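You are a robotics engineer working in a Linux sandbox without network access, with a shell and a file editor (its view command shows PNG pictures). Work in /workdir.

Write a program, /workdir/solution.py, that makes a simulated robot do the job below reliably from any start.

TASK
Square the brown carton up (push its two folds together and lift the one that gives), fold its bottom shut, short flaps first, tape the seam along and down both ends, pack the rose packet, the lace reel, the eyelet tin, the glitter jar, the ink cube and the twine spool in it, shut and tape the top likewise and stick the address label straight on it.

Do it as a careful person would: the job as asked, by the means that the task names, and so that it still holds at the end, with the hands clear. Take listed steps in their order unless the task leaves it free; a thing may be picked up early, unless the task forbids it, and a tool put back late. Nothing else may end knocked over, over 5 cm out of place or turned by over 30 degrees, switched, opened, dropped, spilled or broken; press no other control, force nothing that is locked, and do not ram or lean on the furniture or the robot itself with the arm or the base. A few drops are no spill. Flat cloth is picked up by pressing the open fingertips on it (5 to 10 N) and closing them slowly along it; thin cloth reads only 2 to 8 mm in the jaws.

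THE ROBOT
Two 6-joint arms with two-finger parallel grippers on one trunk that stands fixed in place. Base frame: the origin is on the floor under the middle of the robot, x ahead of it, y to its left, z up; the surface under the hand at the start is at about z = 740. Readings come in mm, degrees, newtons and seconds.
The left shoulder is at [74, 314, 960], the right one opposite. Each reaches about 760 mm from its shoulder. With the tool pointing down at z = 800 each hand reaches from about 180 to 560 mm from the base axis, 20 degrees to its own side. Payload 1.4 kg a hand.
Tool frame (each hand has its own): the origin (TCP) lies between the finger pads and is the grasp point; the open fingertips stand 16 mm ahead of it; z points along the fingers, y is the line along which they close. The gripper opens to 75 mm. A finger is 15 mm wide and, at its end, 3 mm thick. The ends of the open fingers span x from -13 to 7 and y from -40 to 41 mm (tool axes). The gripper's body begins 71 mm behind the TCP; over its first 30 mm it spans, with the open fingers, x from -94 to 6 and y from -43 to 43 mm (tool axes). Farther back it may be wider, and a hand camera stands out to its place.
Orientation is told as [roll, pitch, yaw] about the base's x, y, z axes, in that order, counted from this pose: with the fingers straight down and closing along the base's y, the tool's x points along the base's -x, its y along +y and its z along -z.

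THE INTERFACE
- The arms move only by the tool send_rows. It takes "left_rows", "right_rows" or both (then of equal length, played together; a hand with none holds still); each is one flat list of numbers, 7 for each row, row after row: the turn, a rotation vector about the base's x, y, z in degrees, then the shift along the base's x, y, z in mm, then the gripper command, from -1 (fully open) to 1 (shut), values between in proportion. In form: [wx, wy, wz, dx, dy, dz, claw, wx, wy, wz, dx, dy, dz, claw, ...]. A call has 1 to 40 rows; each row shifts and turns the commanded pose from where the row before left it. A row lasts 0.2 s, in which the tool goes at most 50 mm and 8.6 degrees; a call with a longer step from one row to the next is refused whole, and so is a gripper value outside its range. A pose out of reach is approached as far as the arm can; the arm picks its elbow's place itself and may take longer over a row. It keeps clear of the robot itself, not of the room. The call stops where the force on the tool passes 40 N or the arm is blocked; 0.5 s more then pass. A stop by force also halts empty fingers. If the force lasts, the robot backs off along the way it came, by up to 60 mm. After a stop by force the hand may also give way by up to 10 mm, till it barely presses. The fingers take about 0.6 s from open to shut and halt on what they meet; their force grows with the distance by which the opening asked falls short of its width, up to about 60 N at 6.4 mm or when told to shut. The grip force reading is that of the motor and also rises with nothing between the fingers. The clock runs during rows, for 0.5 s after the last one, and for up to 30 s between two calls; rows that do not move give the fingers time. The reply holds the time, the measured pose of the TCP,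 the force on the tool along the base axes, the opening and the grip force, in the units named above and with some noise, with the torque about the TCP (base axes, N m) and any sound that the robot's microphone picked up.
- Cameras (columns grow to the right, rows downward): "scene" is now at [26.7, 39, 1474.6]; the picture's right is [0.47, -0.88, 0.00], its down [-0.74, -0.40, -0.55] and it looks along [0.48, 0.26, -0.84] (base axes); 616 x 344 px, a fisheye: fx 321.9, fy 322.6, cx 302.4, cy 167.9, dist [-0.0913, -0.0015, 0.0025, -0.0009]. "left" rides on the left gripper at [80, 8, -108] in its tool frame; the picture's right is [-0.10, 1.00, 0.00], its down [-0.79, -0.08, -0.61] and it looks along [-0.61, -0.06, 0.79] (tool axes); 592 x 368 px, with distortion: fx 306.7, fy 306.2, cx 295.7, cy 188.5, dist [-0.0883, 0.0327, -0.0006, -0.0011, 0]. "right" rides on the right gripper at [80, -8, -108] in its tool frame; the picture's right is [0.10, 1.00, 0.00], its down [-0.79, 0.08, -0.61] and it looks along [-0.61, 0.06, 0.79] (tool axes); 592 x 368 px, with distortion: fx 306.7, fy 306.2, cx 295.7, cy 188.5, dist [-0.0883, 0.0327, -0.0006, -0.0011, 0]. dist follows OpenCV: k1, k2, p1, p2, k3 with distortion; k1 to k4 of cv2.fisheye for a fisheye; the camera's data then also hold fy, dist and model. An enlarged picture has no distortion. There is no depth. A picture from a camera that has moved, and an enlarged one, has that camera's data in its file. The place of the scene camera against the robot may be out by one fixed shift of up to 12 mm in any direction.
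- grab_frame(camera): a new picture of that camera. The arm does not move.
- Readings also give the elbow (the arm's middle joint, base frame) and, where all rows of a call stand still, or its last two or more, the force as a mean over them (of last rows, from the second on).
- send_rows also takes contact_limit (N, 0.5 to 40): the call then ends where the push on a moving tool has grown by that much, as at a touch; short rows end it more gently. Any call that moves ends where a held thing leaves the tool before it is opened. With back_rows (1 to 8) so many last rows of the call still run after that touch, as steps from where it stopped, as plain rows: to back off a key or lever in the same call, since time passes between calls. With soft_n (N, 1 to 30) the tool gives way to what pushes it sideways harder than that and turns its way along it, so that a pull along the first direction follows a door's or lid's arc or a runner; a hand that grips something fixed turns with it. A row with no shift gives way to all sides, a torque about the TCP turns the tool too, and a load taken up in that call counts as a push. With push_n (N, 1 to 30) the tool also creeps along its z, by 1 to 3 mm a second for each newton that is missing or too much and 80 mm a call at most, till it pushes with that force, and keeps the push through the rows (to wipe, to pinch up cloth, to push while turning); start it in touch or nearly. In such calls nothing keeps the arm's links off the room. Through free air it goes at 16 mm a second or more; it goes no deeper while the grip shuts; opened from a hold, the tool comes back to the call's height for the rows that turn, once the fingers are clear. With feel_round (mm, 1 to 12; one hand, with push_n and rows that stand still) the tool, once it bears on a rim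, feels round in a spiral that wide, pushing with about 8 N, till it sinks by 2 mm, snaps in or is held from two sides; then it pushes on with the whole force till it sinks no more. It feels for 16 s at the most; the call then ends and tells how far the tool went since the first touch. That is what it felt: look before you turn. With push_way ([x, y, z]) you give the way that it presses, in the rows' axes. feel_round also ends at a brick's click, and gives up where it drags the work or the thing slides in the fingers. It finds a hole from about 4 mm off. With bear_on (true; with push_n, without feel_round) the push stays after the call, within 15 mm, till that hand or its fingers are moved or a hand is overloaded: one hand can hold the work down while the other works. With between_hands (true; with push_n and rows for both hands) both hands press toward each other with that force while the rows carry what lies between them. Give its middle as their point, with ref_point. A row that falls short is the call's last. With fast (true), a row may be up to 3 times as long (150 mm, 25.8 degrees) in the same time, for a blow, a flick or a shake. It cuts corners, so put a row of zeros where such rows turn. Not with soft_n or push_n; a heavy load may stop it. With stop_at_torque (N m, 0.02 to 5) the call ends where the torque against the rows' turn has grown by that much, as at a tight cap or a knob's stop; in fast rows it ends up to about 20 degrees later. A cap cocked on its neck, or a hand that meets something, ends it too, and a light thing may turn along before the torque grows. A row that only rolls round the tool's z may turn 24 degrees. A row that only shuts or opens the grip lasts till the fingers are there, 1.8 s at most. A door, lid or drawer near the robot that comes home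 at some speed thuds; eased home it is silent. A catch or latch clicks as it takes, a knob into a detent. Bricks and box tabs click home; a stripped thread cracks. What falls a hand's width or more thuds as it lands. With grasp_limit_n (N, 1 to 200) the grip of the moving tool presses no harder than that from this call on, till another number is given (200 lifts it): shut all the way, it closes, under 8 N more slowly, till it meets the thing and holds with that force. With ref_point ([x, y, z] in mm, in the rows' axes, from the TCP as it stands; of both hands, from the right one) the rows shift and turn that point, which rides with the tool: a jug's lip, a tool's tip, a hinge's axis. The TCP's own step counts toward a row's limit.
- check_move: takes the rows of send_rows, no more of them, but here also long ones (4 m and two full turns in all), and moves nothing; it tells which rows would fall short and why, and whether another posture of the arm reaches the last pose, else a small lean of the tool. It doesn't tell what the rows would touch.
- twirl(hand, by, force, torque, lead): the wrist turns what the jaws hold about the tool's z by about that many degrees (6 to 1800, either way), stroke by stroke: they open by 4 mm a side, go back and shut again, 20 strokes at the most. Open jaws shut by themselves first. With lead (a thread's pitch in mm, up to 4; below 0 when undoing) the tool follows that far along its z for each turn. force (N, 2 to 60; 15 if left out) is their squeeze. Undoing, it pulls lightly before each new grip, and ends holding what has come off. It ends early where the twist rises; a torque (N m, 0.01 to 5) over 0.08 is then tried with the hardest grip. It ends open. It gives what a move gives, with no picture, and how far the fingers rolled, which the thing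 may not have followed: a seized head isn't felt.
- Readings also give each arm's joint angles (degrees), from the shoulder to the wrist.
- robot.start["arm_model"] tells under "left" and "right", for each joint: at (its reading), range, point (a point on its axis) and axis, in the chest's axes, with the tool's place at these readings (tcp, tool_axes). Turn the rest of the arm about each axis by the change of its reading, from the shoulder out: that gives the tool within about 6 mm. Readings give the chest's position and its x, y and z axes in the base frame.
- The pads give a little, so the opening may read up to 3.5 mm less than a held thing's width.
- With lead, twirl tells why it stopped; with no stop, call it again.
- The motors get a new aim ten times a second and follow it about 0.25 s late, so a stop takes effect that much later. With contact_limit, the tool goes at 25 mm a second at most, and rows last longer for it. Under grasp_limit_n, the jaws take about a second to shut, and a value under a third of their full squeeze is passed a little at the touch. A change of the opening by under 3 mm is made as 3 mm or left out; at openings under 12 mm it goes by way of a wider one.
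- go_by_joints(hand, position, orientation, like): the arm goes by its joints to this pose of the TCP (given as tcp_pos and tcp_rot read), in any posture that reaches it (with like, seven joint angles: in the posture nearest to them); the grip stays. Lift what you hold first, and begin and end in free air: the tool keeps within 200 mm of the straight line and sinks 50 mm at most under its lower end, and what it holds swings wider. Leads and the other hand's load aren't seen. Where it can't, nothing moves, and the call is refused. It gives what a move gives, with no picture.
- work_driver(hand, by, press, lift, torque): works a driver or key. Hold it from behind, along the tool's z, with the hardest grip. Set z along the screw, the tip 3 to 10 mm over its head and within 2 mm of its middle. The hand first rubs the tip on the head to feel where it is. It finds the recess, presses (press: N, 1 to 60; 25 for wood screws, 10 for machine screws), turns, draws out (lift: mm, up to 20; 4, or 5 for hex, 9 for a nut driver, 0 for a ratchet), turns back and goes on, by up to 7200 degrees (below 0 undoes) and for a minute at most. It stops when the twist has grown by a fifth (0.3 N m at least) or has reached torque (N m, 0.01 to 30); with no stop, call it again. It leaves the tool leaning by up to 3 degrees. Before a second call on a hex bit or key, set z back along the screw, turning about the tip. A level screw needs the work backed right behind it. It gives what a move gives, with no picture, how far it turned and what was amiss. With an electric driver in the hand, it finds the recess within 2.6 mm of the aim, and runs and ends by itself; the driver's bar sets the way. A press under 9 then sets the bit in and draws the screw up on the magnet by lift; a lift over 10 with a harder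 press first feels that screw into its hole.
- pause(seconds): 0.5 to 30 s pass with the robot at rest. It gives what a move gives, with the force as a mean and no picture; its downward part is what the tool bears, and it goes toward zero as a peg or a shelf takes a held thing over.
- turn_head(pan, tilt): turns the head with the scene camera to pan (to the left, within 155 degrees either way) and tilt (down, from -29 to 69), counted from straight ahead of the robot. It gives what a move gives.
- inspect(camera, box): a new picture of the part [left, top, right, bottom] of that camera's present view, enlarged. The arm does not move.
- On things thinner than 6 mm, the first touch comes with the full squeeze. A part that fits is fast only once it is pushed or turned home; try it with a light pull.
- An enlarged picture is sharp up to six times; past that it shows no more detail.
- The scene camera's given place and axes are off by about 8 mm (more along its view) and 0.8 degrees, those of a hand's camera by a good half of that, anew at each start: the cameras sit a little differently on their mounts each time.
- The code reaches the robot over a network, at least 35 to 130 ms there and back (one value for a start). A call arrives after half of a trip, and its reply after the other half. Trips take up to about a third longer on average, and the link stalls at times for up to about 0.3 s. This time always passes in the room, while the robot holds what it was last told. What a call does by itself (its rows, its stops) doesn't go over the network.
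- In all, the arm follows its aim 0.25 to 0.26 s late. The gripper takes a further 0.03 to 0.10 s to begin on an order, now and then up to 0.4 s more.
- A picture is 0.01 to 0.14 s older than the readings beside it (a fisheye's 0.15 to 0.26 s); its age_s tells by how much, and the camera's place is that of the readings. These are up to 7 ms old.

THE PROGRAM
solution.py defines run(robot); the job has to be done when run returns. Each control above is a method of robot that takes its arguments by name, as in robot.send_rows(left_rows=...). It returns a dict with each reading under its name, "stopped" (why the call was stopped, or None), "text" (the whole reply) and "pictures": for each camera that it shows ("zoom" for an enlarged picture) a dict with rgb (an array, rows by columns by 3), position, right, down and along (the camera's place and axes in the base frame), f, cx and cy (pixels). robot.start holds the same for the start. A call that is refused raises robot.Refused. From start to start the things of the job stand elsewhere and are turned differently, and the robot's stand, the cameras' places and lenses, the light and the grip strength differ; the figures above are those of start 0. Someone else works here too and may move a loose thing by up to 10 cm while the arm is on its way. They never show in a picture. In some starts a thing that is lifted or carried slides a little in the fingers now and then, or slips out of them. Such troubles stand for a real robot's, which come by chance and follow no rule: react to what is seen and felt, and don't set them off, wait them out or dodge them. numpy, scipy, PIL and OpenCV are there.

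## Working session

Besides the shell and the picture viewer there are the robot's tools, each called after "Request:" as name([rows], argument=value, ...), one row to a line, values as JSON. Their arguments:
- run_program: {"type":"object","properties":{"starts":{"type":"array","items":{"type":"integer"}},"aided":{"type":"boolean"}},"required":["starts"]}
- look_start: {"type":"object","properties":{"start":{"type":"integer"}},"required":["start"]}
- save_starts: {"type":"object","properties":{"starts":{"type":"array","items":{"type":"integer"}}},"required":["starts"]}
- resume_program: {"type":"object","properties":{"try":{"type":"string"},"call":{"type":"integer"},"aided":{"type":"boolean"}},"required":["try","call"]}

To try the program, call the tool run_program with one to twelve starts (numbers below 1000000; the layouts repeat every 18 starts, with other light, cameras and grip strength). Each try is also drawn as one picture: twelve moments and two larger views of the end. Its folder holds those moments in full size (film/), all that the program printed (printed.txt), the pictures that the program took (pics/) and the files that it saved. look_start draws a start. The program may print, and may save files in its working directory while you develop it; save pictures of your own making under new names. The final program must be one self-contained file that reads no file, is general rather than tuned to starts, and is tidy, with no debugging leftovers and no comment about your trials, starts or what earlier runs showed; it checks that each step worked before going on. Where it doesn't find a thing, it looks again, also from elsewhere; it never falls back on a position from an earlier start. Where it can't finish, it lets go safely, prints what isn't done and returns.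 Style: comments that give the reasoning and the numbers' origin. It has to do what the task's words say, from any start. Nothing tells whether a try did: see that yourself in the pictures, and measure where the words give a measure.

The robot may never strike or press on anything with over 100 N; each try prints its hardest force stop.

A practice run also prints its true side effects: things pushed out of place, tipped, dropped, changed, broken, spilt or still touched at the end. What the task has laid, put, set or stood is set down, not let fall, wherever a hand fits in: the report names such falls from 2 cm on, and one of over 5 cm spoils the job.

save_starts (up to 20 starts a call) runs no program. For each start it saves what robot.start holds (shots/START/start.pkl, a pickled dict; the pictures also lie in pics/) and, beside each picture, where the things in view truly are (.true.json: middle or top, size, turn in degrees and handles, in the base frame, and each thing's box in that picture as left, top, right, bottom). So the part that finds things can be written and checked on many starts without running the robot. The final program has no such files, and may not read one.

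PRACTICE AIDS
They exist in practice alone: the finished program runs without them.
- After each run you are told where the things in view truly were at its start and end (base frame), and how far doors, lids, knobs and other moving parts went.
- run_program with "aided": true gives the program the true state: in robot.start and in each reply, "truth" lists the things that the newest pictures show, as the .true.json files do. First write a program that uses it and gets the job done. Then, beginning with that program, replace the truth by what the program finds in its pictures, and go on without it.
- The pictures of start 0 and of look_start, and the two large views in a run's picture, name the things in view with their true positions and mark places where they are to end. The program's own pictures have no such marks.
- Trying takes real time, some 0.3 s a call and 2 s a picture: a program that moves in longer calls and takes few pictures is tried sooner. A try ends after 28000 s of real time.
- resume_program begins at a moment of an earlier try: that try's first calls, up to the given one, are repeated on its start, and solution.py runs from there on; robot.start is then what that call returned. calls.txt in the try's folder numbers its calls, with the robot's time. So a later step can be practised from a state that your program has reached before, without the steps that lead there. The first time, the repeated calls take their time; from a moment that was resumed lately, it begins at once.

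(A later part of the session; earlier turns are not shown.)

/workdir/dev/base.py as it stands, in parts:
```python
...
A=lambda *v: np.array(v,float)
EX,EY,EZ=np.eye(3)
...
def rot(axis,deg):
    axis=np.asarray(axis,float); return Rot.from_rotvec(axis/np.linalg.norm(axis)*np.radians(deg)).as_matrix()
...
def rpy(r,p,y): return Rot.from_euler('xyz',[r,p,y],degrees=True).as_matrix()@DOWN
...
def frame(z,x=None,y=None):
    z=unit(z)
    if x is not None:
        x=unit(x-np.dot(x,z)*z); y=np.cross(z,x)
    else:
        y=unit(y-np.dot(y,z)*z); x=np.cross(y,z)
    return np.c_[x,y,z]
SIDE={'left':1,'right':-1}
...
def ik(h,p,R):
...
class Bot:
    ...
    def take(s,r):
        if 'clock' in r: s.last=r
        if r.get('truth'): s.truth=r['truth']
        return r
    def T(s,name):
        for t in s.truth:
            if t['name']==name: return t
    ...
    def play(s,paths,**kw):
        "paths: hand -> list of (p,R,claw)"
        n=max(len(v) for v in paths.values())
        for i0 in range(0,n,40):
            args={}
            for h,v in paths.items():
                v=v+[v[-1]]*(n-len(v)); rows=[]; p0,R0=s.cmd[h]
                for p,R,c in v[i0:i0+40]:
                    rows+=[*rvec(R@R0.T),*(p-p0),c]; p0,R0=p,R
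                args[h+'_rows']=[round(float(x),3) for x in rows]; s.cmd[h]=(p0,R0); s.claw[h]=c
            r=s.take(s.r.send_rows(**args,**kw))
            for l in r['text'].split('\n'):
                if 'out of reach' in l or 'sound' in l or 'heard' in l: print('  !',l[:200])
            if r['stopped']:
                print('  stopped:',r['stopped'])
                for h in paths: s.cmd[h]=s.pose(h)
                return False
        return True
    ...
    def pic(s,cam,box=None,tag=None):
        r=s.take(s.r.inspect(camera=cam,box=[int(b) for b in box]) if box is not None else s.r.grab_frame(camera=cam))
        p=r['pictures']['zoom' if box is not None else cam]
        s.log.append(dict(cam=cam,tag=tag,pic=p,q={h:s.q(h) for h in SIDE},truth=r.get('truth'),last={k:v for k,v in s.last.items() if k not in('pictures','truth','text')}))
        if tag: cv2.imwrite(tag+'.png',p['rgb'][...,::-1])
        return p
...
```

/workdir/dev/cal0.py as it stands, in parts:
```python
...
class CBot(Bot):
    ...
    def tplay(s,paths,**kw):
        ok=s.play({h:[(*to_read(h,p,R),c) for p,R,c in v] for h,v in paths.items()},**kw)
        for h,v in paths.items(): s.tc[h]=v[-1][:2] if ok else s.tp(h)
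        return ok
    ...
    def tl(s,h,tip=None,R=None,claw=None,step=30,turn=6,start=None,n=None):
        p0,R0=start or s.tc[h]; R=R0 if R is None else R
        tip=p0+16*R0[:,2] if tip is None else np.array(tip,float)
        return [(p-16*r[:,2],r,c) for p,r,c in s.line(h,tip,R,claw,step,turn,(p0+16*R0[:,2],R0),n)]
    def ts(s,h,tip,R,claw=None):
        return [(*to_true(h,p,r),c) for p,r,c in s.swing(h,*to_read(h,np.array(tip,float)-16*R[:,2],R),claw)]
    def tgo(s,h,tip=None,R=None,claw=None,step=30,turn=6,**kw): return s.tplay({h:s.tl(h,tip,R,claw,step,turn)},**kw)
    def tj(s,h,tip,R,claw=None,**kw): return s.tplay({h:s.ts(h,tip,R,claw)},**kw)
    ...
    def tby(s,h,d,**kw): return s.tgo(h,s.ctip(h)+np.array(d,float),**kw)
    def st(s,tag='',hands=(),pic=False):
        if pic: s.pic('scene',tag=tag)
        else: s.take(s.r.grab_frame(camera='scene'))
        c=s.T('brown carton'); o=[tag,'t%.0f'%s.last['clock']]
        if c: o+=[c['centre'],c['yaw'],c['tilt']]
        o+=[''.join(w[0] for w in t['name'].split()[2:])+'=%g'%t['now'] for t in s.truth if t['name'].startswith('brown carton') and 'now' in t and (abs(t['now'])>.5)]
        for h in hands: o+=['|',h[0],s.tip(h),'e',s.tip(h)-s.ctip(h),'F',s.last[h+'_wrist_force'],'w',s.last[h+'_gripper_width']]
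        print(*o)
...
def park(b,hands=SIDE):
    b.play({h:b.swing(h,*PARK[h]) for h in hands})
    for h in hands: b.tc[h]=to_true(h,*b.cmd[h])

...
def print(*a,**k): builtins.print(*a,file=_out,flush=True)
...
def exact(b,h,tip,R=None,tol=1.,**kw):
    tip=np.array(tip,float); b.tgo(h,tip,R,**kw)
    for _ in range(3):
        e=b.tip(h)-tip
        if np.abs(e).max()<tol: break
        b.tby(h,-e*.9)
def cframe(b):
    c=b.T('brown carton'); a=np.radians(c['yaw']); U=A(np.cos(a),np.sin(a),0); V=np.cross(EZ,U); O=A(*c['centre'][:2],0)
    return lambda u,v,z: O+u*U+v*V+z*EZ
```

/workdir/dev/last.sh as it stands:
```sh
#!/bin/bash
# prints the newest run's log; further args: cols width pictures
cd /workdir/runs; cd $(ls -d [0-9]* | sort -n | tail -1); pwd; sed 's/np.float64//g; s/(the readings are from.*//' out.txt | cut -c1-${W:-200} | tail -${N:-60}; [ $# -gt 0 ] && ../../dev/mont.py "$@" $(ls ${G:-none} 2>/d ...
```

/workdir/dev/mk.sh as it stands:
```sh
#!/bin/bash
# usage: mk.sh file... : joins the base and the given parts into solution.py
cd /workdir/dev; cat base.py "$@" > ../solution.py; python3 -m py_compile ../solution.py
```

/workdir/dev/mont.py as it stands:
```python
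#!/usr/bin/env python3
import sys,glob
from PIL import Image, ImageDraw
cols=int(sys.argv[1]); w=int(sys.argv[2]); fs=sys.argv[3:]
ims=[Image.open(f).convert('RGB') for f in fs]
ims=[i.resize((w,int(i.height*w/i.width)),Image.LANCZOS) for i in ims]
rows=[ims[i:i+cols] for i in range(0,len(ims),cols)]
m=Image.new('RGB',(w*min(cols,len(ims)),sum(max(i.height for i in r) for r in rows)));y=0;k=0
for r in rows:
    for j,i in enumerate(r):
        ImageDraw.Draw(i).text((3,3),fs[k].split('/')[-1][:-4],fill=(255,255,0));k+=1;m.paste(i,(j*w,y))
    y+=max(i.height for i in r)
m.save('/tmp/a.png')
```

```bash
cd /workdir; W=220 G='b.png l120.png l168.png c.png' dev/last.sh 2 600
```

```text
/workdir/runs/025_start0
a t72 [405.0, 50.0, 746.0] -91.0 1 lw=89.2 bw=90.8 rw=89.2 | l [393.8 169.6 738.2] e [0. 0. 0.] F [0.6, 12.4, 17.8] w 0.0 | r [394.  -37.5 915.1] e [0. 0. 0.] F [-4.9, -4.4, -1.3] w 75.0
[-41.1   1.1   1.1] [14.9  0.6 -0.8]
l91 t73 [407.0, 50.0, 746.0] -90.0 1 lw=89.8 bw=90.2 rw=89.8 | r [397.1 -34.8 915.3] e [1.  3.3 2.5] F [-4.3, -3.3, 0.6] w 75.0 | l [394.2 169.5 739.1] e [ 0.3  2.9 -6.9] F [0.1, 6.8, 5.6] w 0.0
  stopped: stopped in row 5 (left hand): the force on the tool passed its limit at 48 N 
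l100 t75 [406.0, 45.0, 744.0] -89.0 1 lw=92.7 bw=87.3 rw=92.7 | r [396.2 -35.1 913.2] e [0. 0. 0.] F [-1.0, -1.6, 0.3] w 75.0 | l [393.1 166.7 739.7] e [0. 0. 0.] F [2.1, 2.6, 2.8] w 0.0
  stopped: stopped in row 6 (left hand): the force on the tool passed its limit at 49 N 
l110 t77 [406.0, 45.0, 743.0] -89.0 1 lw=94.9 bw=85.1 rw=94.9 | r [394.2 -30.9 908.8] e [0. 0. 0.] F [0.2, -1.4, 2.0] w 75.0 | l [393.  166.2 739.7] e [0. 0. 0.] F [2.8, 6.5, 6.0] w 0.0
  stopped: stopped in row 6 (left hand): the force on the tool passed its limit at 48 N 
l120 t78 [405.0, 45.0, 743.0] -90.0 1 lw=98 bw=82 rw=98 | r [392.7 -24.1 906.4] e [0. 0. 0.] F [-4.8, -3.0, 0.2] w 75.0 | l [393.  166.  739.8] e [0. 0. 0.] F [2.0, 5.9, 5.7] w 0.0
b t80 [406.0, 47.0, 742.0] -90.0 0 lw=96.4 bw=83.6 rw=96.4 | l [391.5 191.4 744.1] e [-1.5 -4.6 -0.7] F [0.2, 0.3, -1.0] w 0.0 | r [392.8 -24.7 906.2] e [ 0.  -0.7 -0.2] F [-3.3, -2.3, 0.3] w 75.0
l130 t85 [406.0, 47.0, 742.0] -90.0 0 bw=73.9 rw=106.1 lw=106.1 | r [392.7  -7.1 893.6] e [-3.4 31.4 21.2] F [-1.0, 4.0, 23.2] w 75.0
l140 t86 [409.0, -31.0, 742.0] -90.0 0 rw=135 bw=45 lw=135 | r [397.6 -17.9 859.4] e [ 1.5 20.9  6.2] F [2.0, 4.0, 8.4] w 75.0
l150 t88 [409.0, -31.0, 742.0] -90.0 0 bw=45 rw=135 lw=135 | r [393.8 -16.7 851.7] e [-2.4 22.2 19.7] F [0.1, -4.2, 28.1] w 75.0
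  stopped: stopped in row 3 (right hand): the force on the tool passed its limit at 48 N 
l160 t89 [407.0, -30.0, 742.0] -90.0 0 bw=45 rw=135 lw=135 | r [392.2  -9.6 859. ] e [0. 0. 0.] F [-2.2, -5.2, 10.2] w 75.0
  stopped: stopped in row 7 (right hand): the force on the tool passed its limit at 44 N 
l168 t92 [405.0, -28.0, 742.0] -91.0 0 bw=45 rw=135 lw=135 | r [388.9  -7.5 858.7] e [0. 0. 0.] F [-2.8, -3.6, 10.9] w 75.0
  stopped: stopped in row 8 (right hand): the force on the tool passed its limit at 46 N 
r160 t94 [401.0, -25.0, 742.0] -92.0 0 rw=135 bw=45 lw=135 | r [384.3  -5.6 858.4] e [0. 0. 0.] F [-1.8, -3.8, 12.3] w 75.0
r150 t96 [401.0, -25.0, 742.0] -92.0 0 bw=45 rw=135 lw=135 | r [383.2 -10.  849.9] e [-12.9  28.9  17.9] F [1.4, 0.3, 33.7] w 75.0
r135 t98 [407.0, -40.0, 742.0] -92.0 0 bw=45 rw=135 lw=135 | r [392.8 -24.9 864.3] e [-3.3 14.  -3.4] F [-5.5, -0.5, 6.7] w 75.0
r120 t100 [410.0, -51.0, 742.0] -92.0 0 bw=52.1 rw=127.9 lw=127.9 | r [396.4 -42.1 884.2] e [  0.3  -3.2 -10.8] F [4.8, 3.7, 1.0] w 75.0
r100 t102 [410.0, -51.0, 742.0] -92.0 0 bw=65.1 rw=114.9 lw=114.9 | r [396.  -42.7 904.1] e [ -0.1  -3.8 -11.3] F [-0.2, -1.5, -1.1] w 75.0
  unreachable right [396.1 -38.9 956.4] [34.5 48.  42.  90.  90.  34.5] -2.000690712852716
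  unreachable right [396.1 -38.9 961.4] [34.5 48.6 39.8 91.7 90.  34.5] -3.6584805952652744
c t104 [410.0, -51.0, 742.0] -92.0 0 bw=86.2 lw=93.8 rw=93.8
d t114 [410.0, -51.0, 742.0] -92.0 0 bw=86.4 lw=93.6 rw=93.6
```

View /tmp/a.png

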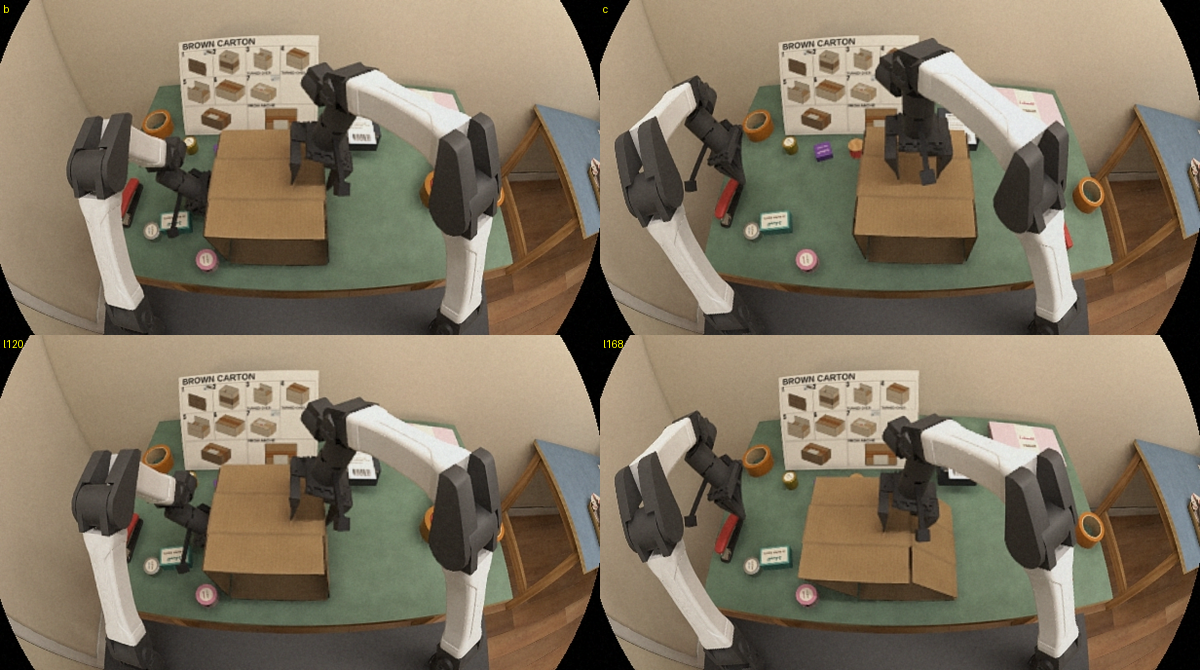

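```bash
cd /workdir
tail -3 runs/025_start0/calls.txt; cat > /tmp/r.py <<'E'
exec(open('/workdir/dev/base.py').read())
for al in (35,45):
  for pitch in (0,10,20):
    a=np.radians(al)
    for X in (265,295,350):
      for Y in (-40,-100):
        R=rot(EY,pitch)@frame(A(np.cos(a),-np.sin(a),0),x=A(np.sin(a),np.cos(a),0))
        print(al,pitch,X,Y,*ik('left',A(X,Y,915),R))
  R=frame(A(np.sin(a),0,-np.cos(a)),x=-EX)
  for X in (300,380,450):
    for Y in (70,0): print('end',al,X,Y,*ik('left',A(X,Y,1005),R))
E
python3 /tmp/r.py
```

```text
84 103.7 s grab_frame
85 114.3 s pause
86 114.5 s grab_frame
35 0 265 -40 [ 81.2  38.7 149.4 -98.1 136.2 -90. ] -10.091982496782805
35 0 265 -100 [ 82.7  41.9 135.  -86.9 137.7 -90. ] 1.072572434905851
35 0 295 -40 [ 75.3  38.9 147.9 -96.9 130.3 -90. ] -8.862337820815867
35 0 295 -100 [ 77.8  42.3 133.7 -86.  132.8 -90. ] 1.9709086528458357
35 0 350 -40 [ 65.4  39.7 143.5 -93.3 120.4 -90. ] -5.267844109617016
35 0 350 -100 [ 69.3  43.6 129.7 -83.3 124.3 -90. ] 4.703276708158455
35 10 265 -40 [ 80.7  25.7 150.2 -74.3 134.7 -76.1] 13.662803783191052
35 10 265 -100 [ 82.3  31.8 135.5 -65.5 136.3 -75.6] 22.48603953365584
35 10 295 -40 [ 74.8  26.7 148.7 -74.8 129.  -77.6] 13.16642903896765
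35 10 295 -100 [ 77.4  32.7 134.3 -66.  131.5 -76.9] 22.00596219453469
35 10 350 -40 [ 65.   28.9 144.2 -73.7 119.2 -79.6] 14.298438882365005
35 10 350 -100 [ 69.   34.8 130.2 -65.2 123.2 -78.8] 22.77603533974475
35 20 265 -40 [ 79.3  15.1 148.1 -51.7 130.5 -63.8] 26.85473583890399
35 20 265 -100 [ 81.1  23.9 133.6 -45.2 132.2 -62.9] 41.446849840085605
35 20 295 -40 [ 73.5  16.6 146.7 -53.3 125.1 -66.4] 28.282439034288046
35 20 295 -100 [ 76.3  25.  132.3 -46.6 127.7 -65.2] 41.445908076627234
35 20 350 -40 [ 63.8  20.  142.1 -54.  115.9 -70.1] 32.86216394017771
35 20 350 -100 [ 67.9  27.8 128.2 -47.2 119.8 -68.6] 40.84793276571593
end 35 300 70 [ 51.9  -1.9 103.3  55.2 116.8  46.2] 32.756980229131706
end 35 300 0 [ 58.9  11.7  88.1  60.4 119.4  53.7] 27.637929788502653
end 35 380 70 [ 41.4   9.   92.2  51.1 112.3  35.9] 36.91212257703198
end 35 380 0 [ 49.   21.3  76.2  57.9 115.7  43.3] 30.119720219989475
end 35 450 70 [ 34.8  21.1  77.2  51.9 109.1  29.7] 36.13774143926438
end 35 450 0 [ 42.2  33.5  58.4  60.7 112.7  36.6] 19.348474883883796
45 0 265 -40 [  77.5   38.3  155.  -103.3  122.5  -90. ] -15.275236601469459
45 0 265 -100 [ 79.8  40.3 141.2 -91.4 124.8 -90. ] -3.428967052145836
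45 0 295 -40 [  71.2   38.3  153.1 -101.5  116.2  -90. ] -13.487090411551762
45 0 295 -100 [ 74.6  40.7 139.5 -90.2 119.6 -90. ] -2.2087168035883593
45 0 350 -40 [ 60.9  38.9 147.9 -96.8 105.9 -90. ] -8.841385359076142
45 0 350 -100 [ 65.7  42.  134.9 -86.8 110.7 -90. ] 1.1544306927139445
45 10 265 -40 [ 77.   25.6 156.1 -83.4 121.3 -78.6] 4.605879668197275
45 10 265 -100 [ 79.4  30.7 141.9 -74.1 123.7 -78.2] 13.867014443201882
45 10 295 -40 [ 70.7  26.4 154.1 -82.7 115.1 -79.6] 5.259096101916981
45 10 295 -100 [ 74.2  31.5 140.2 -73.7 118.6 -79. ] 14.27315009445931
45 10 350 -40 [ 60.5  28.5 148.7 -79.9 104.9 -81. ] 8.11075135847166
45 10 350 -100 [ 65.4  33.7 135.5 -71.6 109.8 -80.3] 16.37632563089514
45 20 265 -40 [ 75.6  14.5 154.8 -63.4 117.9 -68. ] 20.21868615911015
45 20 265 -100 [ 78.2  22.5 140.7 -56.9 120.4 -67.2] 31.057476128337335
45 20 295 -40 [ 69.4  16.  152.8 -63.7 111.9 -69.8] 22.242814635612632
45 20 295 -100 [ 73.1  23.7 139.  -57.1 115.5 -68.7] 30.859112745800246
45 20 350 -40 [ 59.3  19.5 147.2 -62.4 102.2 -72.5] 25.619884909679755
45 20 350 -100 [ 64.4  26.7 134.  -56.  107.1 -71.2] 31.96833860335456
end 45 300 70 [ 56.3  -6.9 111.5  46.4 126.   46.7] 41.63872880290691
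end 45 300 0 [ 62.9   7.4  96.5  51.6 129.   54.1] 36.42164666092991
end 45 380 70 [ 44.6   2.8 103.2  38.6 119.7  34.9] 49.43694326450803
end 45 380 0 [ 52.1  15.2  88.1  45.1 123.9  42.3] 42.86835385361125
end 45 450 70 [ 37.2  13.7  91.2  36.6 115.3  28.2] 51.43392606100404
end 45 450 0 [ 44.7  25.1  75.2  44.2 119.8  34.9] 36.24003269893271
```

```bash
cd /workdir; cat > dev/e14.py <<'E'
def run(robot):
    b=CBot(robot); b.st('a'); P=cframe(b); U=P(1,0,0)-P(0,0,0); V=P(0,1,0)-P(0,0,0)
    b.tgo('right',b.tip('right')+[0,-150,0],rpy(20,-20,0)); park(b,['right'])
    al=np.radians(38); R=rot(-U,12)@frame(np.cos(al)*V+np.sin(al)*U,x=np.sin(al)*V-np.cos(al)*U)
    tip=P(0,-137+32,913)
    b.tj('left',P(-200,-150,990),rot(-U,20)@R,-.3); b.st('b',['left'],True)
    b.tgo('left',tip-55*R[:,2]+[0,60,0],R); exact(b,'left',tip-55*R[:,2],R); b.st('c',['left'],True); b.pic('left',tag='cl')
    b.tgo('left',tip,step=10); b.st('d',['left'],True)
    b.tplay({'left':[(*b.tc['left'],1)]*6},grasp_limit_n=20); b.st('e',['left'],True); print(b.last['left_grasp_force'])
    C0=P(0,0,828); R0=rot(-U,12)
    rel=R0.T@(tip-C0)*0+(tip-C0); Rrel=R0.T@R
    def at(p,yaw,C): 
        M=rot(EZ,yaw)@rot(-U,p); return C+M@rel,M@Rrel
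    for p,yaw in ((12,0),(25,0),(45,10),(65,35),(85,70),(90,92)):
        a=np.radians(p); C=A(400,-40,740+137*np.sin(a)+88*np.cos(a)+min(30,p-12))
        b.tgo('left',*at(p,yaw,C),step=15,turn=4); b.st(f'p{p}',['left'],True)
    for dz in (20,10,0,-4):
        b.tgo('left',*at(90,92,A(400,-40,877+dz)),step=5); b.st(f'z{dz}',['left'])
    b.tplay({'left':[(*b.tc['left'],-.2)]*4}); b.st('o',['left'],True)
    b.tby('left',-50*b.tc['left'][1][:,2],step=10); b.st('q',['left'],True)
    for t in b.truth:
        if 'carton' in t['name']: print(t)
E
dev/mk.sh cal0.py e14.py
```

```text
(no output)
```

Request:
resume_program(try="025_start0", call=86, aided=true)

```text
start 0: the program ran to its end; ended at 158 s after 40 calls; force stops 6, the hardest at 49 N; side effects: none; picture: runs/026_start0/film.png
truly, at the start (base frame, mm): brown carton middle [405.0, 35.0, 742.0], turned -90.0 degrees; rose packet middle [387.0, 220.0, 757.0], turned 75.0 degrees; brown carton inside top [360.0, 35.0, 828.0], turned -90.0 degrees; lace reel middle [267.0, 219.0, 753.0], turned 16.0 degrees; eyelet tin middle [332.0, 386.0, 753.0], turned 11.0 degrees; glitter jar middle [620.0, 325.0, 759.0], turned 45.0 degrees; ink cube middle [603.0, 218.0, 752.0], turned 109.0 degrees; twine spool middle [607.0, 117.0, 759.0], turned -140.0 degrees; address label middle [640.0, -180.0, 815.0], turned -90.0 degrees; brown carton back bottom flap middle [311.0, -135.0, 752.0], turned to 0.0 degrees (shut 90.0, open 0.0); brown carton front bottom flap middle [311.0, 35.0, 742.0], turned to 0.0 degrees (shut 90.0, open 0.0); brown carton left bottom flap middle [315.0, 70.0, 749.0], turned to 0.0 degrees (shut 90.0, open 0.0); brown carton back wall middle [405.0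, -135.0, 752.0], turned to 178.0 degrees (shut 90.0, open 0.0); brown carton left wall middle [405.0, 70.0, 749.0], turned to 2.0 degrees (shut 90.0, open 0.0); brown carton back top flap middle [499.0, -135.0, 752.0], turned to 0.0 degrees (shut 90.0, open 0.0); second stapler arm middle [417.0, 485.0, 781.0], turned to -0.0 degrees (shut 0.0, open 9.0)
truly, at the end (base frame, mm): brown carton middle [427.0, -37.0, 742.0], turned -99.0 degrees; rose packet middle [364.0, 318.0, 757.0], turned 100.0 degrees; lace reel middle [267.0, 219.0, 753.0], turned 16.0 degrees; eyelet tin middle [332.0, 386.0, 753.0], turned 11.0 degrees; glitter jar middle [620.0, 325.0, 759.0], turned 45.0 degrees; address label middle [640.0, -180.0, 815.0], turned -90.0 degrees; brown carton back bottom flap middle [335.0, -19.0, 915.0], turned to -0.0 degrees (shut 90.0, open 0.0); brown carton back wall middle [427.0, -34.0, 915.0], turned to 89.2 degrees (shut 90.0, open 0.0); brown carton left bottom flap middle [358.0, 99.0, 829.0], turned to -0.1 degrees (shut 90.0, open 0.0); brown carton back top flap middle [520.0, -49.0, 915.0], turned to 0.0 degrees (shut 90.0, open 0.0); brown carton right bottom flap middle [319.0, -142.0, 829.0], turned to -0.0 degrees (shut 90.0, open 0.0); brown carton front bottom flap middle [334.0, -22.0, 742.0], turned to 0.0 degrees (shut 90.0, open 0.0); brown carton right wall middle [408.0, -156.0, 829.0], turned to 90.8 degrees (shut 90.0, open 0.0); brown carton right top flap middle [496.0, -170.0, 829.0], turned to -0.0 degrees (shut 90.0, open 0.0); brown carton front top flap middle [519.0, -52.0, 742.0], turned to 0.8 degrees (shut 90.0, open 0.0); parcel tape roll middle [435.0, -590.0, 764.0], turned -90.0 degrees
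truly, parts that move: brown carton back bottom flap turns from 90 (shut) to 0 (open) degrees: 0 at the start, 0 to 0 on the way, -0 at the end; brown carton front bottom flap turns from 90 (shut) to 0 (open) degrees: 0 at the start, -0.1 to 0 on the way, 0 at the end; brown carton left bottom flap turns from 90 (shut) to 0 (open) degrees: 0 at the start, -0.1 to 0 on the way, -0.1 at the end; brown carton back wall turns from 90 (shut) to 0 (open) degrees: 178 at the start, 45 to 178 on the way, 89.2 at the end; brown carton left wall turns from 90 (shut) to 0 (open) degrees: 2 at the start, 2 to 135 on the way, 93.6 at the end; brown carton back top flap turns from 90 (shut) to 0 (open) degrees: 0 at the start, 0 to 0 on the way, 0 at the end; second stapler arm turns from 0 (shut) to 9 (open) degrees: -0 at the start, -0 to -0 on the way, -0 at the end; brown carton right wall turns from 90 (shut) to 0 (open) degrees: 88.9 at the start, 88.9 to 135 on the way, 90.8 at the end
```

```bash
cd /workdir; W=220 G='cl.png e.png p45.png p65.png p90.png q.png' dev/last.sh 3 500
```

```text
/workdir/runs/026_start0
a t114 [410.0, -51.0, 742.0] -92.0 0 bw=86.4 lw=93.6 rw=93.6
b t125 [410.0, -51.0, 742.0] -92.0 0 lw=93.6 bw=86.4 | l [267.5 155.  988.5] e [ 0.4  0.8 -1.5] F [-0.1, -0.8, 2.3] w 48.5
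  unreachable left [252.7  79.5 939.1] [ 73.7 -16.6 177.3 -55.9 121.7 -72.1] -2.302266173353445
  ! left hand out of reach, approached as far as the arm can: row 3 (row 3: joint 3 at its end (1 is at the shoulder); short by 5.0 mm and 1.0 degrees)
c t130 [410.0, -51.0, 742.0] -92.0 0 bw=86.4 lw=93.6 rw=93.6 | l [264.  -13.2 922.7] e [ 3.8 44.2 32.4] F [0.9, -1.6, -2.3] w 48.5
d t132 [426.0, -37.0, 742.0] -99.0 0 bw=89.1 rw=90.9 | l [306.5  -2.9 942. ] e [ 1.5 44.5 29. ] F [-0.3, -0.5, -2.1] w 48.5
e t137 [427.0, -37.0, 742.0] -99.0 0 bw=89.2 rw=90.8 | l [307.4  -3.3 944.5] e [ 2.3 44.1 31.5] F [0.4, -1.9, -0.7] w 0.0
45.6
p12 t138 [427.0, -37.0, 742.0] -99.0 0 bw=89.2 rw=90.8 ftf=0.8 | l [316.8   6.5 989.2] e [ 1.7 43.5 29.7] F [0.5, 0.0, -3.3] w 0.0
p25 t140 [427.0, -37.0, 742.0] -99.0 0 bw=89.2 rw=90.8 ftf=0.8 | l [ 341.7    5.3 1043. ] e [ 0.9 43.2 31. ] F [-1.0, 1.0, -2.4] w 0.0
p45 t142 [427.0, -37.0, 742.0] -99.0 0 bw=89.2 rw=90.8 ftf=0.8 | l [ 388.5   -0.6 1095. ] e [ 2.5 41.4 31.5] F [-3.4, 3.1, -2.8] w 0.0
p65 t144 [427.0, -37.0, 742.0] -99.0 0 bw=89.2 rw=90.8 | l [ 427.8   19.5 1094.2] e [ 0.4 41.7 31.8] F [-4.4, 3.0, -4.8] w 0.0
p85 t147 [427.0, -37.0, 742.0] -99.0 0 bw=89.2 rw=90.8 | l [ 429.5   72.3 1057.6] e [ 1.2 42.2 31.5] F [3.1, -2.6, 2.3] w 0.0
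p90 t149 [427.0, -37.0, 742.0] -99.0 0 bw=89.2 rw=90.8 | l [ 400.5   85.6 1042.7] e [ 0.5 40.6 30.7] F [3.5, -2.0, 2.3] w 0.0
z20 t151 [427.0, -37.0, 742.0] -99.0 0 bw=89.2 rw=90.8 | l [ 401.2   86.2 1034.2] e [ 1.2 41.2 32.2] F [1.1, -1.4, 3.1] w 0.0
z10 t152 [427.0, -37.0, 742.0] -99.0 0 bw=89.2 rw=90.8 | l [ 402.4   85.1 1024.7] e [ 2.4 40.1 32.7] F [-0.4, 0.5, 2.1] w 0.0
z0 t153 [427.0, -37.0, 742.0] -99.0 0 bw=89.2 rw=90.8 ftf=0.8 | l [ 402.8   85.1 1013.8] e [ 2.8 40.1 31.8] F [1.0, -1.3, 2.1] w 0.0
z-4 t154 [427.0, -37.0, 742.0] -99.0 0 bw=89.2 rw=90.8 ftf=0.8 | l [ 404.1   85.5 1011.1] e [ 4.1 40.5 33.1] F [-0.3, -1.0, 0.7] w 0.0
o t156 [427.0, -37.0, 742.0] -99.0 0 bw=89.2 rw=90.8 ftf=0.8 | l [ 404.1   85.7 1010.5] e [ 4.1 40.7 32.5] F [-1.4, 0.4, -0.6] w 45.5
q t158 [427.0, -37.0, 742.0] -99.0 0 bw=89.2 rw=90.8 ftf=0.8 | l [ 372.6   84.2 1049.1] e [ 3.4 39.2 31.7] F [-0.2, 1.0, -1.5] w 45.5
{'name': 'brown carton', 'centre': [427.0, -37.0, 742.0], 'size': [240.0, 101.0, 4.0], 'yaw': -99.0, 'tilt': 0, 'foot_top_z': [740.0, 743.0]}
{'name': 'brown carton back bottom flap', 'centre': [335.0, -19.0, 915.0], 'handles': [[294.0, -52.0, 915.0]], 'moves': 'turns', 'axis': [-0.16, -0.99, 0.0], 'pivot': [377.0, -26.0, 915.0], 'now': -0.0, 'shut_open': [90.
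{'name': 'brown carton back wall', 'centre': [427.0, -34.0, 915.0], 'moves': 'turns', 'axis': [-0.99, 0.16, 0.0], 'pivot': [408.0, -153.0, 913.0], 'now': 89.2, 'shut_open': [90.0, 0.0]}
{'name': 'brown carton left bottom flap', 'centre': [358.0, 99.0, 829.0], 'handles': [[323.0, 105.0, 856.0]], 'moves': 'turns', 'axis': [0.0, 0.01, 1.0], 'pivot': [400.0, 92.0, 829.0], 'now': -0.1, 'shut_open': [90.0, 0.
{'name': 'brown carton back top flap', 'centre': [520.0, -49.0, 915.0], 'handles': [[554.0, -55.0, 915.0]], 'moves': 'turns', 'axis': [0.16, 0.99, 0.0], 'pivot': [477.0, -42.0, 915.0], 'now': 0.0, 'shut_open': [90.0, 0.0
{'name': 'brown carton right bottom flap', 'centre': [319.0, -142.0, 829.0], 'handles': [[284.0, -137.0, 801.0]], 'moves': 'turns', 'axis': [0.0, -0.01, -1.0], 'pivot': [361.0, -149.0, 829.0], 'now': -0.0, 'shut_open': [
{'name': 'brown carton front bottom flap', 'centre': [334.0, -22.0, 742.0], 'handles': [[306.0, 22.0, 742.0]], 'moves': 'turns', 'axis': [0.16, 0.99, 0.0], 'pivot': [377.0, -29.0, 742.0], 'now': 0.0, 'shut_open': [90.0, 
{'name': 'brown carton right wall', 'centre': [408.0, -156.0, 829.0], 'moves': 'turns', 'axis': [-0.99, 0.16, 0.0], 'pivot': [408.0, -156.0, 743.0], 'now': 90.8, 'shut_open': [90.0, 0.0]}
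{'name': 'brown carton right top flap', 'centre': [496.0, -170.0, 829.0], 'handles': [[531.0, -176.0, 829.0]], 'moves': 'turns', 'axis': [0.0, 0.01, 1.0], 'pivot': [454.0, -163.0, 829.0], 'now': -0.0, 'shut_open': [90.0,
{'name': 'brown carton front top flap', 'centre': [519.0, -52.0, 742.0], 'handles': [[554.0, -58.0, 743.0]], 'moves': 'turns', 'axis': [-0.16, -0.99, 0.0], 'pivot': [477.0, -45.0, 742.0], 'now': 0.8, 'shut_open': [90.0, 
```

View /tmp/a.png

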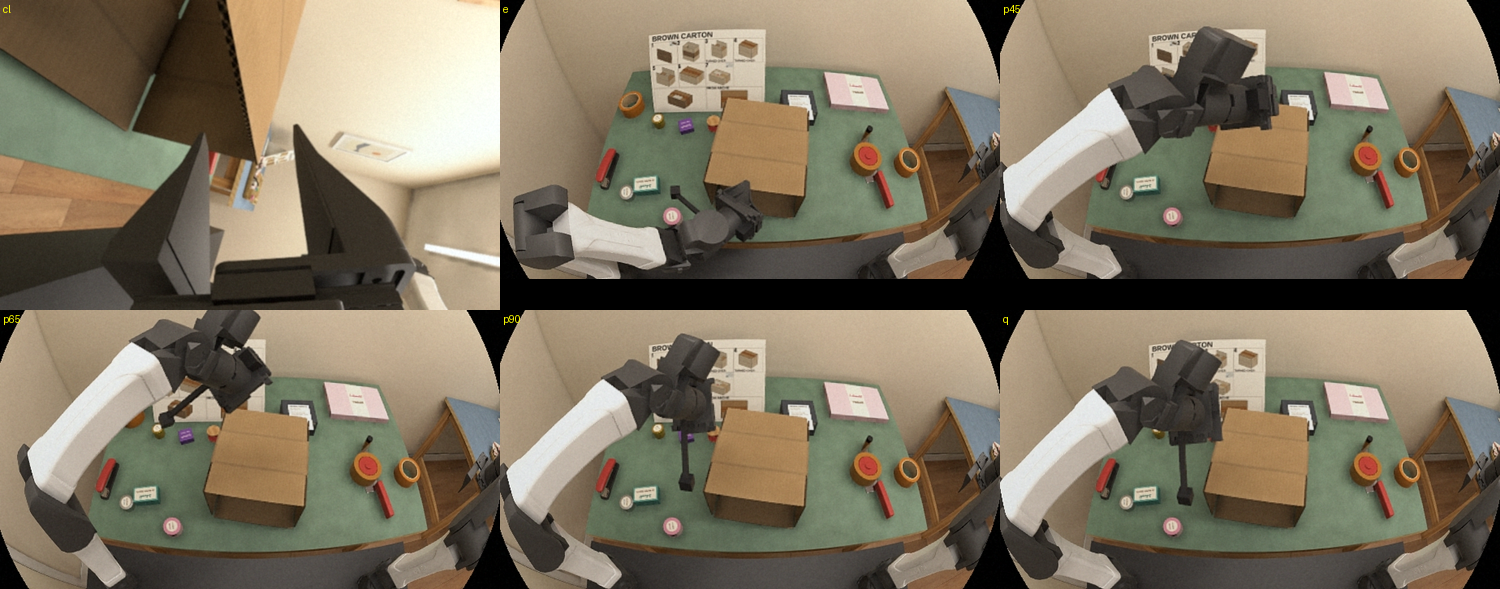

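```bash
cd /workdir; python3 - <<'E'
s=open('dev/base.py').read()
s=s.replace("""            if r['stopped']:
                print('  stopped:',r['stopped'])""","""            if r['stopped'] or 'out of reach' in r['text']:
                print('  stopped:',r['stopped'])""")
open('dev/base.py','w').write(s)
s=open('dev/e14.py').read()
s=s.replace("tip=P(0,-137+32,913)","tip=P(20,-137+30,913)").replace("P(-200,-150,990),rot(-U,20)@R","P(-30,-170,990),rot(-U,10)@R").replace("b.tgo('left',tip-55*R[:,2]+[0,60,0],R); ","")
s=s.replace("""    for t in b.truth:
        if 'carton' in t['name']: print(t)""","")
open('dev/e14.py','w').write(s)
E
dev/mk.sh cal0.py e14.py
```

```text
(no output)
```

Request:
resume_program(try="025_start0", call=86, aided=true)

```text
start 0: the program ran to its end; ended at 157 s after 37 calls; force stops 0; side effects: none; picture: runs/027_start0/film.png
truly, at the start (base frame, mm): brown carton middle [405.0, 35.0, 742.0], turned -90.0 degrees; rose packet middle [387.0, 220.0, 757.0], turned 75.0 degrees; brown carton inside top [360.0, 35.0, 828.0], turned -90.0 degrees; lace reel middle [267.0, 219.0, 753.0], turned 16.0 degrees; eyelet tin middle [332.0, 386.0, 753.0], turned 11.0 degrees; glitter jar middle [620.0, 325.0, 759.0], turned 45.0 degrees; ink cube middle [603.0, 218.0, 752.0], turned 109.0 degrees; twine spool middle [607.0, 117.0, 759.0], turned -140.0 degrees; address label middle [640.0, -180.0, 815.0], turned -90.0 degrees; brown carton back bottom flap middle [311.0, -135.0, 752.0], turned to 0.0 degrees (shut 90.0, open 0.0); brown carton front bottom flap middle [311.0, 35.0, 742.0], turned to 0.0 degrees (shut 90.0, open 0.0); brown carton left bottom flap middle [315.0, 70.0, 749.0], turned to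 0.0 degrees (shut 90.0, open 0.0); brown carton back wall middle [405.0, -135.0, 752.0], turned to 178.0 degrees (shut 90.0, open 0.0); brown carton left wall middle [405.0, 70.0, 749.0], turned to 2.0 degrees (shut 90.0, open 0.0); brown carton back top flap middle [499.0, -135.0, 752.0], turned to 0.0 degrees (shut 90.0, open 0.0); second stapler arm middle [417.0, 485.0, 781.0], turned to -0.0 degrees (shut 0.0, open 9.0)
truly, at the end (base frame, mm): brown carton middle [398.0, -124.0, 876.0], turned 0.0 degrees; rose packet middle [364.0, 318.0, 757.0], turned 100.0 degrees; brown carton inside top [398.0, -37.0, 921.0], turned 0.0 degrees; lace reel middle [267.0, 219.0, 753.0], turned 16.0 degrees; eyelet tin middle [332.0, 386.0, 753.0], turned 11.0 degrees; ink cube middle [603.0, 218.0, 752.0], turned 109.0 degrees; address label middle [640.0, -180.0, 815.0], turned -90.0 degrees; brown carton back bottom flap middle [426.0, 48.0, 970.0], turned to 0.2 degrees (shut 90.0, open 0.0); brown carton left bottom flap middle [291.0, -38.0, 966.0], turned to -0.1 degrees (shut 90.0, open 0.0); brown carton back wall middle [426.0, 48.0, 876.0], turned to 99.9 degrees (shut 90.0, open 0.0); brown carton front bottom flap middle [398.0, -124.0, 970.0], turned to 0.1 degrees (shut 90.0, open 0.0); brown carton right bottom flap middle [534.0, -38.0, 966.0], turned to -0.0 degrees (shut 90.0, open 0.0); brown carton left wall middle [291.0, -38.0, 876.0], turned to 80.1 degrees (shut 90.0, open 0.0); brown carton right wall middle [534.0, -38.0, 876.0], turned to 80.1 degrees (shut 90.0, open 0.0); brown carton back top flap middle [426.0, 48.0, 783.0], turned to -0.2 degrees (shut 90.0, open 0.0); brown carton left top flap middle [291.0, -38.0, 787.0], turned to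 -0.0 degrees (shut 90.0, open 0.0)
truly, parts that move: brown carton back bottom flap turns from 90 (shut) to 0 (open) degrees: 0 at the start, -8.7 to 0.3 on the way, 0.2 at the end; brown carton front bottom flap turns from 90 (shut) to 0 (open) degrees: 0 at the start, 0 to 0.1 on the way, 0.1 at the end; brown carton left bottom flap turns from 90 (shut) to 0 (open) degrees: 0 at the start, -0.1 to 0 on the way, -0.1 at the end; brown carton back wall turns from 90 (shut) to 0 (open) degrees: 178 at the start, 86.4 to 178 on the way, 99.9 at the end; brown carton left wall turns from 90 (shut) to 0 (open) degrees: 2 at the start, 2 to 93.6 on the way, 80.1 at the end; brown carton back top flap turns from 90 (shut) to 0 (open) degrees: 0 at the start, -0.2 to 0 on the way, -0.2 at the end; second stapler arm turns from 0 (shut) to 9 (open) degrees: -0 at the start, -0 to -0 on the way, -0 at the end; brown carton right wall turns from 90 (shut) to 0 (open) degrees: 93.6 at the start, 80.1 to 93.6 on the way, 80.1 at the end
```

```bash
cd /workdir; W=220 G='cl.png e.png p45.png p65.png p90.png q.png' dev/last.sh 3 500
```

```text
/workdir/runs/027_start0
a t114 [410.0, -51.0, 742.0] -92.0 0 bw=86.4 lw=93.6 rw=93.6
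b t126 [409.0, -51.0, 742.0] -91.0 0 bw=98.5 lw=81.5 rw=81.5 | l [239.8 -14.5 987.5] e [-1.3  0.6 -2.6] F [1.2, 2.7, -1.2] w 48.5
c t128 [409.0, -51.0, 742.0] -91.0 0 bw=98.5 lw=81.5 rw=81.5 | l [261.2 -31.  921.9] e [-2.6  1.  -1.5] F [-0.6, -0.6, -0.4] w 48.5
d t130 [409.0, -51.0, 742.0] -91.0 0 bw=98.5 lw=81.5 rw=81.5 | l [302.  -66.4 913.6] e [-0.4  0.8  0.6] F [-0.2, 2.1, -0.5] w 48.5
e t135 [409.0, -50.0, 742.0] -92.0 0 bbf=-8.7 bw=99.6 lw=80.4 rw=80.4 | l [302.5 -69.4 920.9] e [ 0.1 -2.2  7.9] F [0.7, 0.4, 2.8] w 3.2
20.3
p12 t137 [384.0, -37.0, 766.0] -91.0 11 bbf=-0.7 bw=99.3 lw=80.7 rw=80.7 | l [312.  -56.6 955.4] e [-0.4  0.3 -4.6] F [-0.2, -0.4, -3.6] w 3.0
p25 t138 [359.0, -37.0, 804.0] -92.0 25 bw=99.3 rw=80.7 | l [ 334.8  -55.8 1006.8] e [-3.4  2.1 -6.1] F [0.4, -0.3, 0.0] w 3.0
p45 t140 [334.0, -48.0, 860.0] -82.0 45 bw=99.2 rw=80.8 ftf=1.3 | l [ 383.8  -60.3 1060.1] e [-3.6  1.7 -4.8] F [-2.8, 4.4, -3.5] w 3.0
p65 t143 [333.0, -81.0, 886.0] -57.0 63 bbf=-1 bw=99.2 lw=80.8 rw=80.8 | l [ 434.8  -37.7 1061.1] e [-2.7  1.8 -3.2] F [-5.3, 5.8, -5.1] w 3.0
p85 t146 [365.0, -115.0, 892.0] -22.0 82 bbf=-2.2 bw=99.2 lw=80.8 rw=80.8 | l [ 444.6   24.8 1025.7] e [-2.2  2.4 -2.5] F [-4.1, 4.3, -4.6] w 3.0
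p90 t148 [397.0, -120.0, 889.0] 0.0 87 bbf=-2.4 bw=99.2 lw=80.8 rw=80.8 | l [ 418.4   46.5 1010.8] e [-1.6  1.5 -3.2] F [-0.8, 2.6, -3.5] w 3.0
z20 t149 [396.0, -119.0, 879.0] 0.0 86 bbf=-2.4 bw=99.2 lw=80.8 rw=80.8 | l [ 417.6   48.2 1001.2] e [-2.4  3.2 -2.8] F [1.0, -0.9, -0.2] w 3.0
z10 t150 [398.0, -122.0, 877.0] 0.0 89 bbf=-0.9 bw=99.6 lw=80.4 rw=80.4 | l [418.6  47.3 992.5] e [-1.4  2.3 -1.5] F [-0.9, -0.2, -1.5] w 3.0
z0 t152 [398.0, -123.0, 876.0] 0.0 90 bw=99.8 lw=80.2 rw=80.2 | l [419.2  47.9 986.9] e [-0.8  2.9  2.9] F [0.1, -2.3, 8.8] w 3.0
z-4 t152 [398.0, -124.0, 876.0] 0.0 90 bw=99.9 lw=80.1 rw=80.1 | l [419.9  48.2 986.3] e [-0.1  3.2  6.3] F [-1.5, -0.8, 12.0] w 3.2
o t155 [398.0, -124.0, 876.0] 0.0 90 bw=99.9 lw=80.1 rw=80.1 | l [419.7  48.5 986.4] e [-0.3  3.5  6.4] F [0.4, -0.5, 1.3] w 45.2
q t157 [398.0, -124.0, 876.0] 0.0 90 bw=99.9 lw=80.1 rw=80.1 | l [ 389.1   44.2 1018.2] e [-0.2 -0.8 -1.2] F [2.1, -3.2, 1.3] w 45.2
```

View /tmp/a.png

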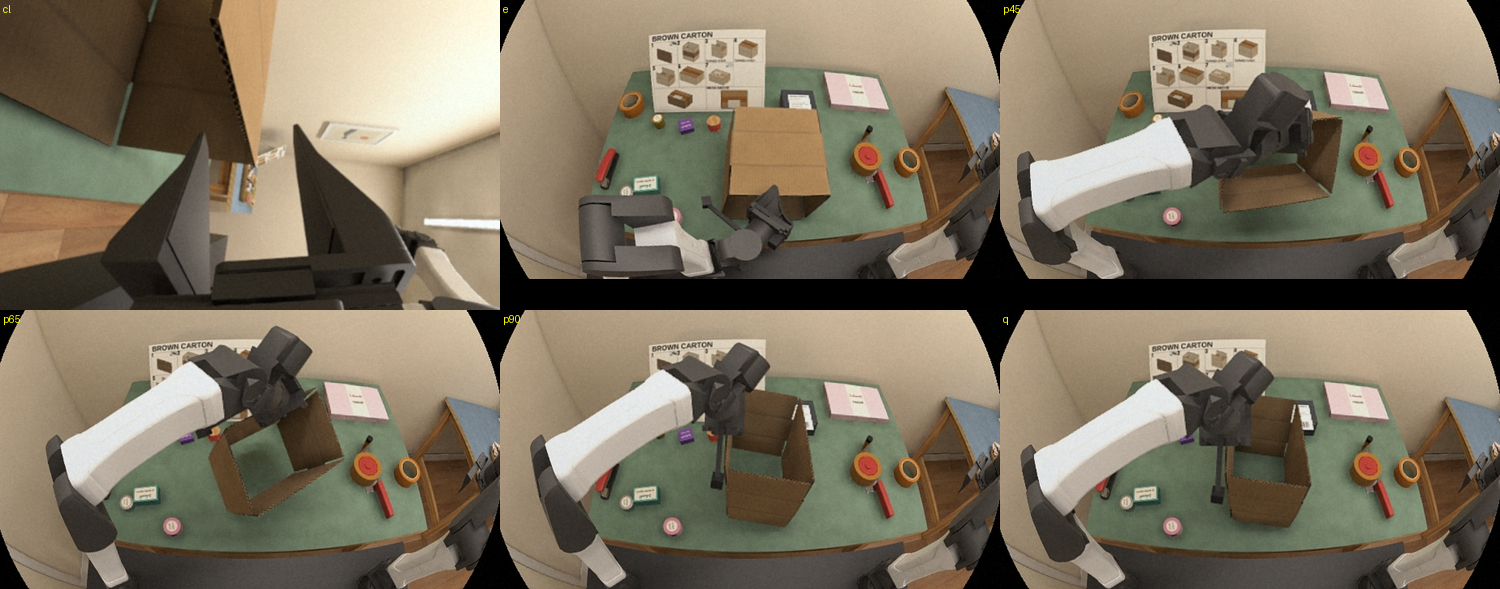

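```bash
cd /workdir
cat >> dev/cal0.py <<'E'
def stand(b):
    "centre, long-axis yaw of the standing carton from the truth"
    b.take(b.r.grab_frame(camera='scene')); c=b.T('brown carton'); a=np.radians(c['yaw']); U=A(np.cos(a),np.sin(a),0)
    w=b.T('brown carton back wall')
    if w: C=(A(*c['centre'])+w['centre'])/2
    else: C=A(*c['centre'])+86.7*np.cross(EZ,U)*(1 if c['centre'][2]>850 else -1)
    return C*[1,1,0],U
E
cat > dev/e14.py <<'E'
def run(robot):
    b=CBot(robot); b.st('a'); P=cframe(b); U=P(1,0,0)-P(0,0,0); V=P(0,1,0)-P(0,0,0)
    b.tgo('right',b.tip('right')+[0,-150,0],rpy(20,-20,0)); park(b,['right'])
    al=np.radians(38); R=rot(-U,12)@frame(np.cos(al)*V+np.sin(al)*U,x=np.sin(al)*V-np.cos(al)*U)
    tip=P(20,-137+30,913)
    b.tj('left',P(-200,-50,1060),rot(-U,20)@R,-.3); b.st('a2')
    b.tj('left',P(-30,-170,1010),rot(-U,10)@R,-.3); b.st('b',['left'],True)
    exact(b,'left',tip-55*R[:,2],R); b.st('c',['left'],True)
    b.tgo('left',tip,step=10); b.st('d',['left'],True)
    b.tplay({'left':[(*b.tc['left'],1)]*6},grasp_limit_n=20); b.st('e',['left'],True)
    C0=P(0,0,828); R0=rot(-U,12); rel=tip-C0; Rrel=R0.T@R
    def at(p,yaw,C): 
        M=rot(EZ,yaw)@rot(-U,p); return C+M@rel,M@Rrel
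    for p,yaw in ((12,0),(25,0),(45,0),(65,0),(85,0),(91,2)):
        a=np.radians(p); C=A(380,-20,740+137*np.sin(a)+88*np.cos(a)+min(30,p-12))
        b.tgo('left',*at(p,yaw,C),step=15,turn=4)
    b.tgo('left',*at(90,2,A(380,-20,880)),step=5); b.st(f'z',['left'])
    b.tplay({'left':[(*b.tc['left'],-.2)]*4}); b.st('o',['left'],True)
    b.tby('left',-60*b.tc['left'][1][:,2],step=10); b.st('q',['left'],True)
    C,U=stand(b); print(C,U); U=U*np.sign(U[1])
    def pose(h,phi,out=0,r=62):
        n=U*SIDE[h]; a=np.radians(phi); t=np.radians(np.interp(phi,[0,90,135],[55,35,20]))
        return C+n*(122-r*np.sin(a)+(3+out)*np.cos(a))+EZ*(925+r*np.cos(a)+(3+out)*np.sin(a)),frame(-n*np.sin(t)-EZ*np.cos(t),x=n)
    b.tj('left',pose('left',0,60)[0]+[0,0,70],pose('left',0)[1],1)
    b.tplay({h:b.ts(h,*pose(h,0,40),1) for h in SIDE}); b.st('s',SIDE,True)
    for phi in (0,10,25,45,60,75,90,105,120,130):
        b.tplay({h:b.tl(h,*pose(h,phi),step=6,turn=3) for h in SIDE}); b.st(f'f{phi}',SIDE,True)
    for phi in (110,90,70,50):
        b.tplay({h:b.tl(h,*pose(h,phi),step=6,turn=3) for h in SIDE}); b.st(f'g{phi}',[],True)
E
dev/mk.sh cal0.py e14.py
```

```text
(no output)
```

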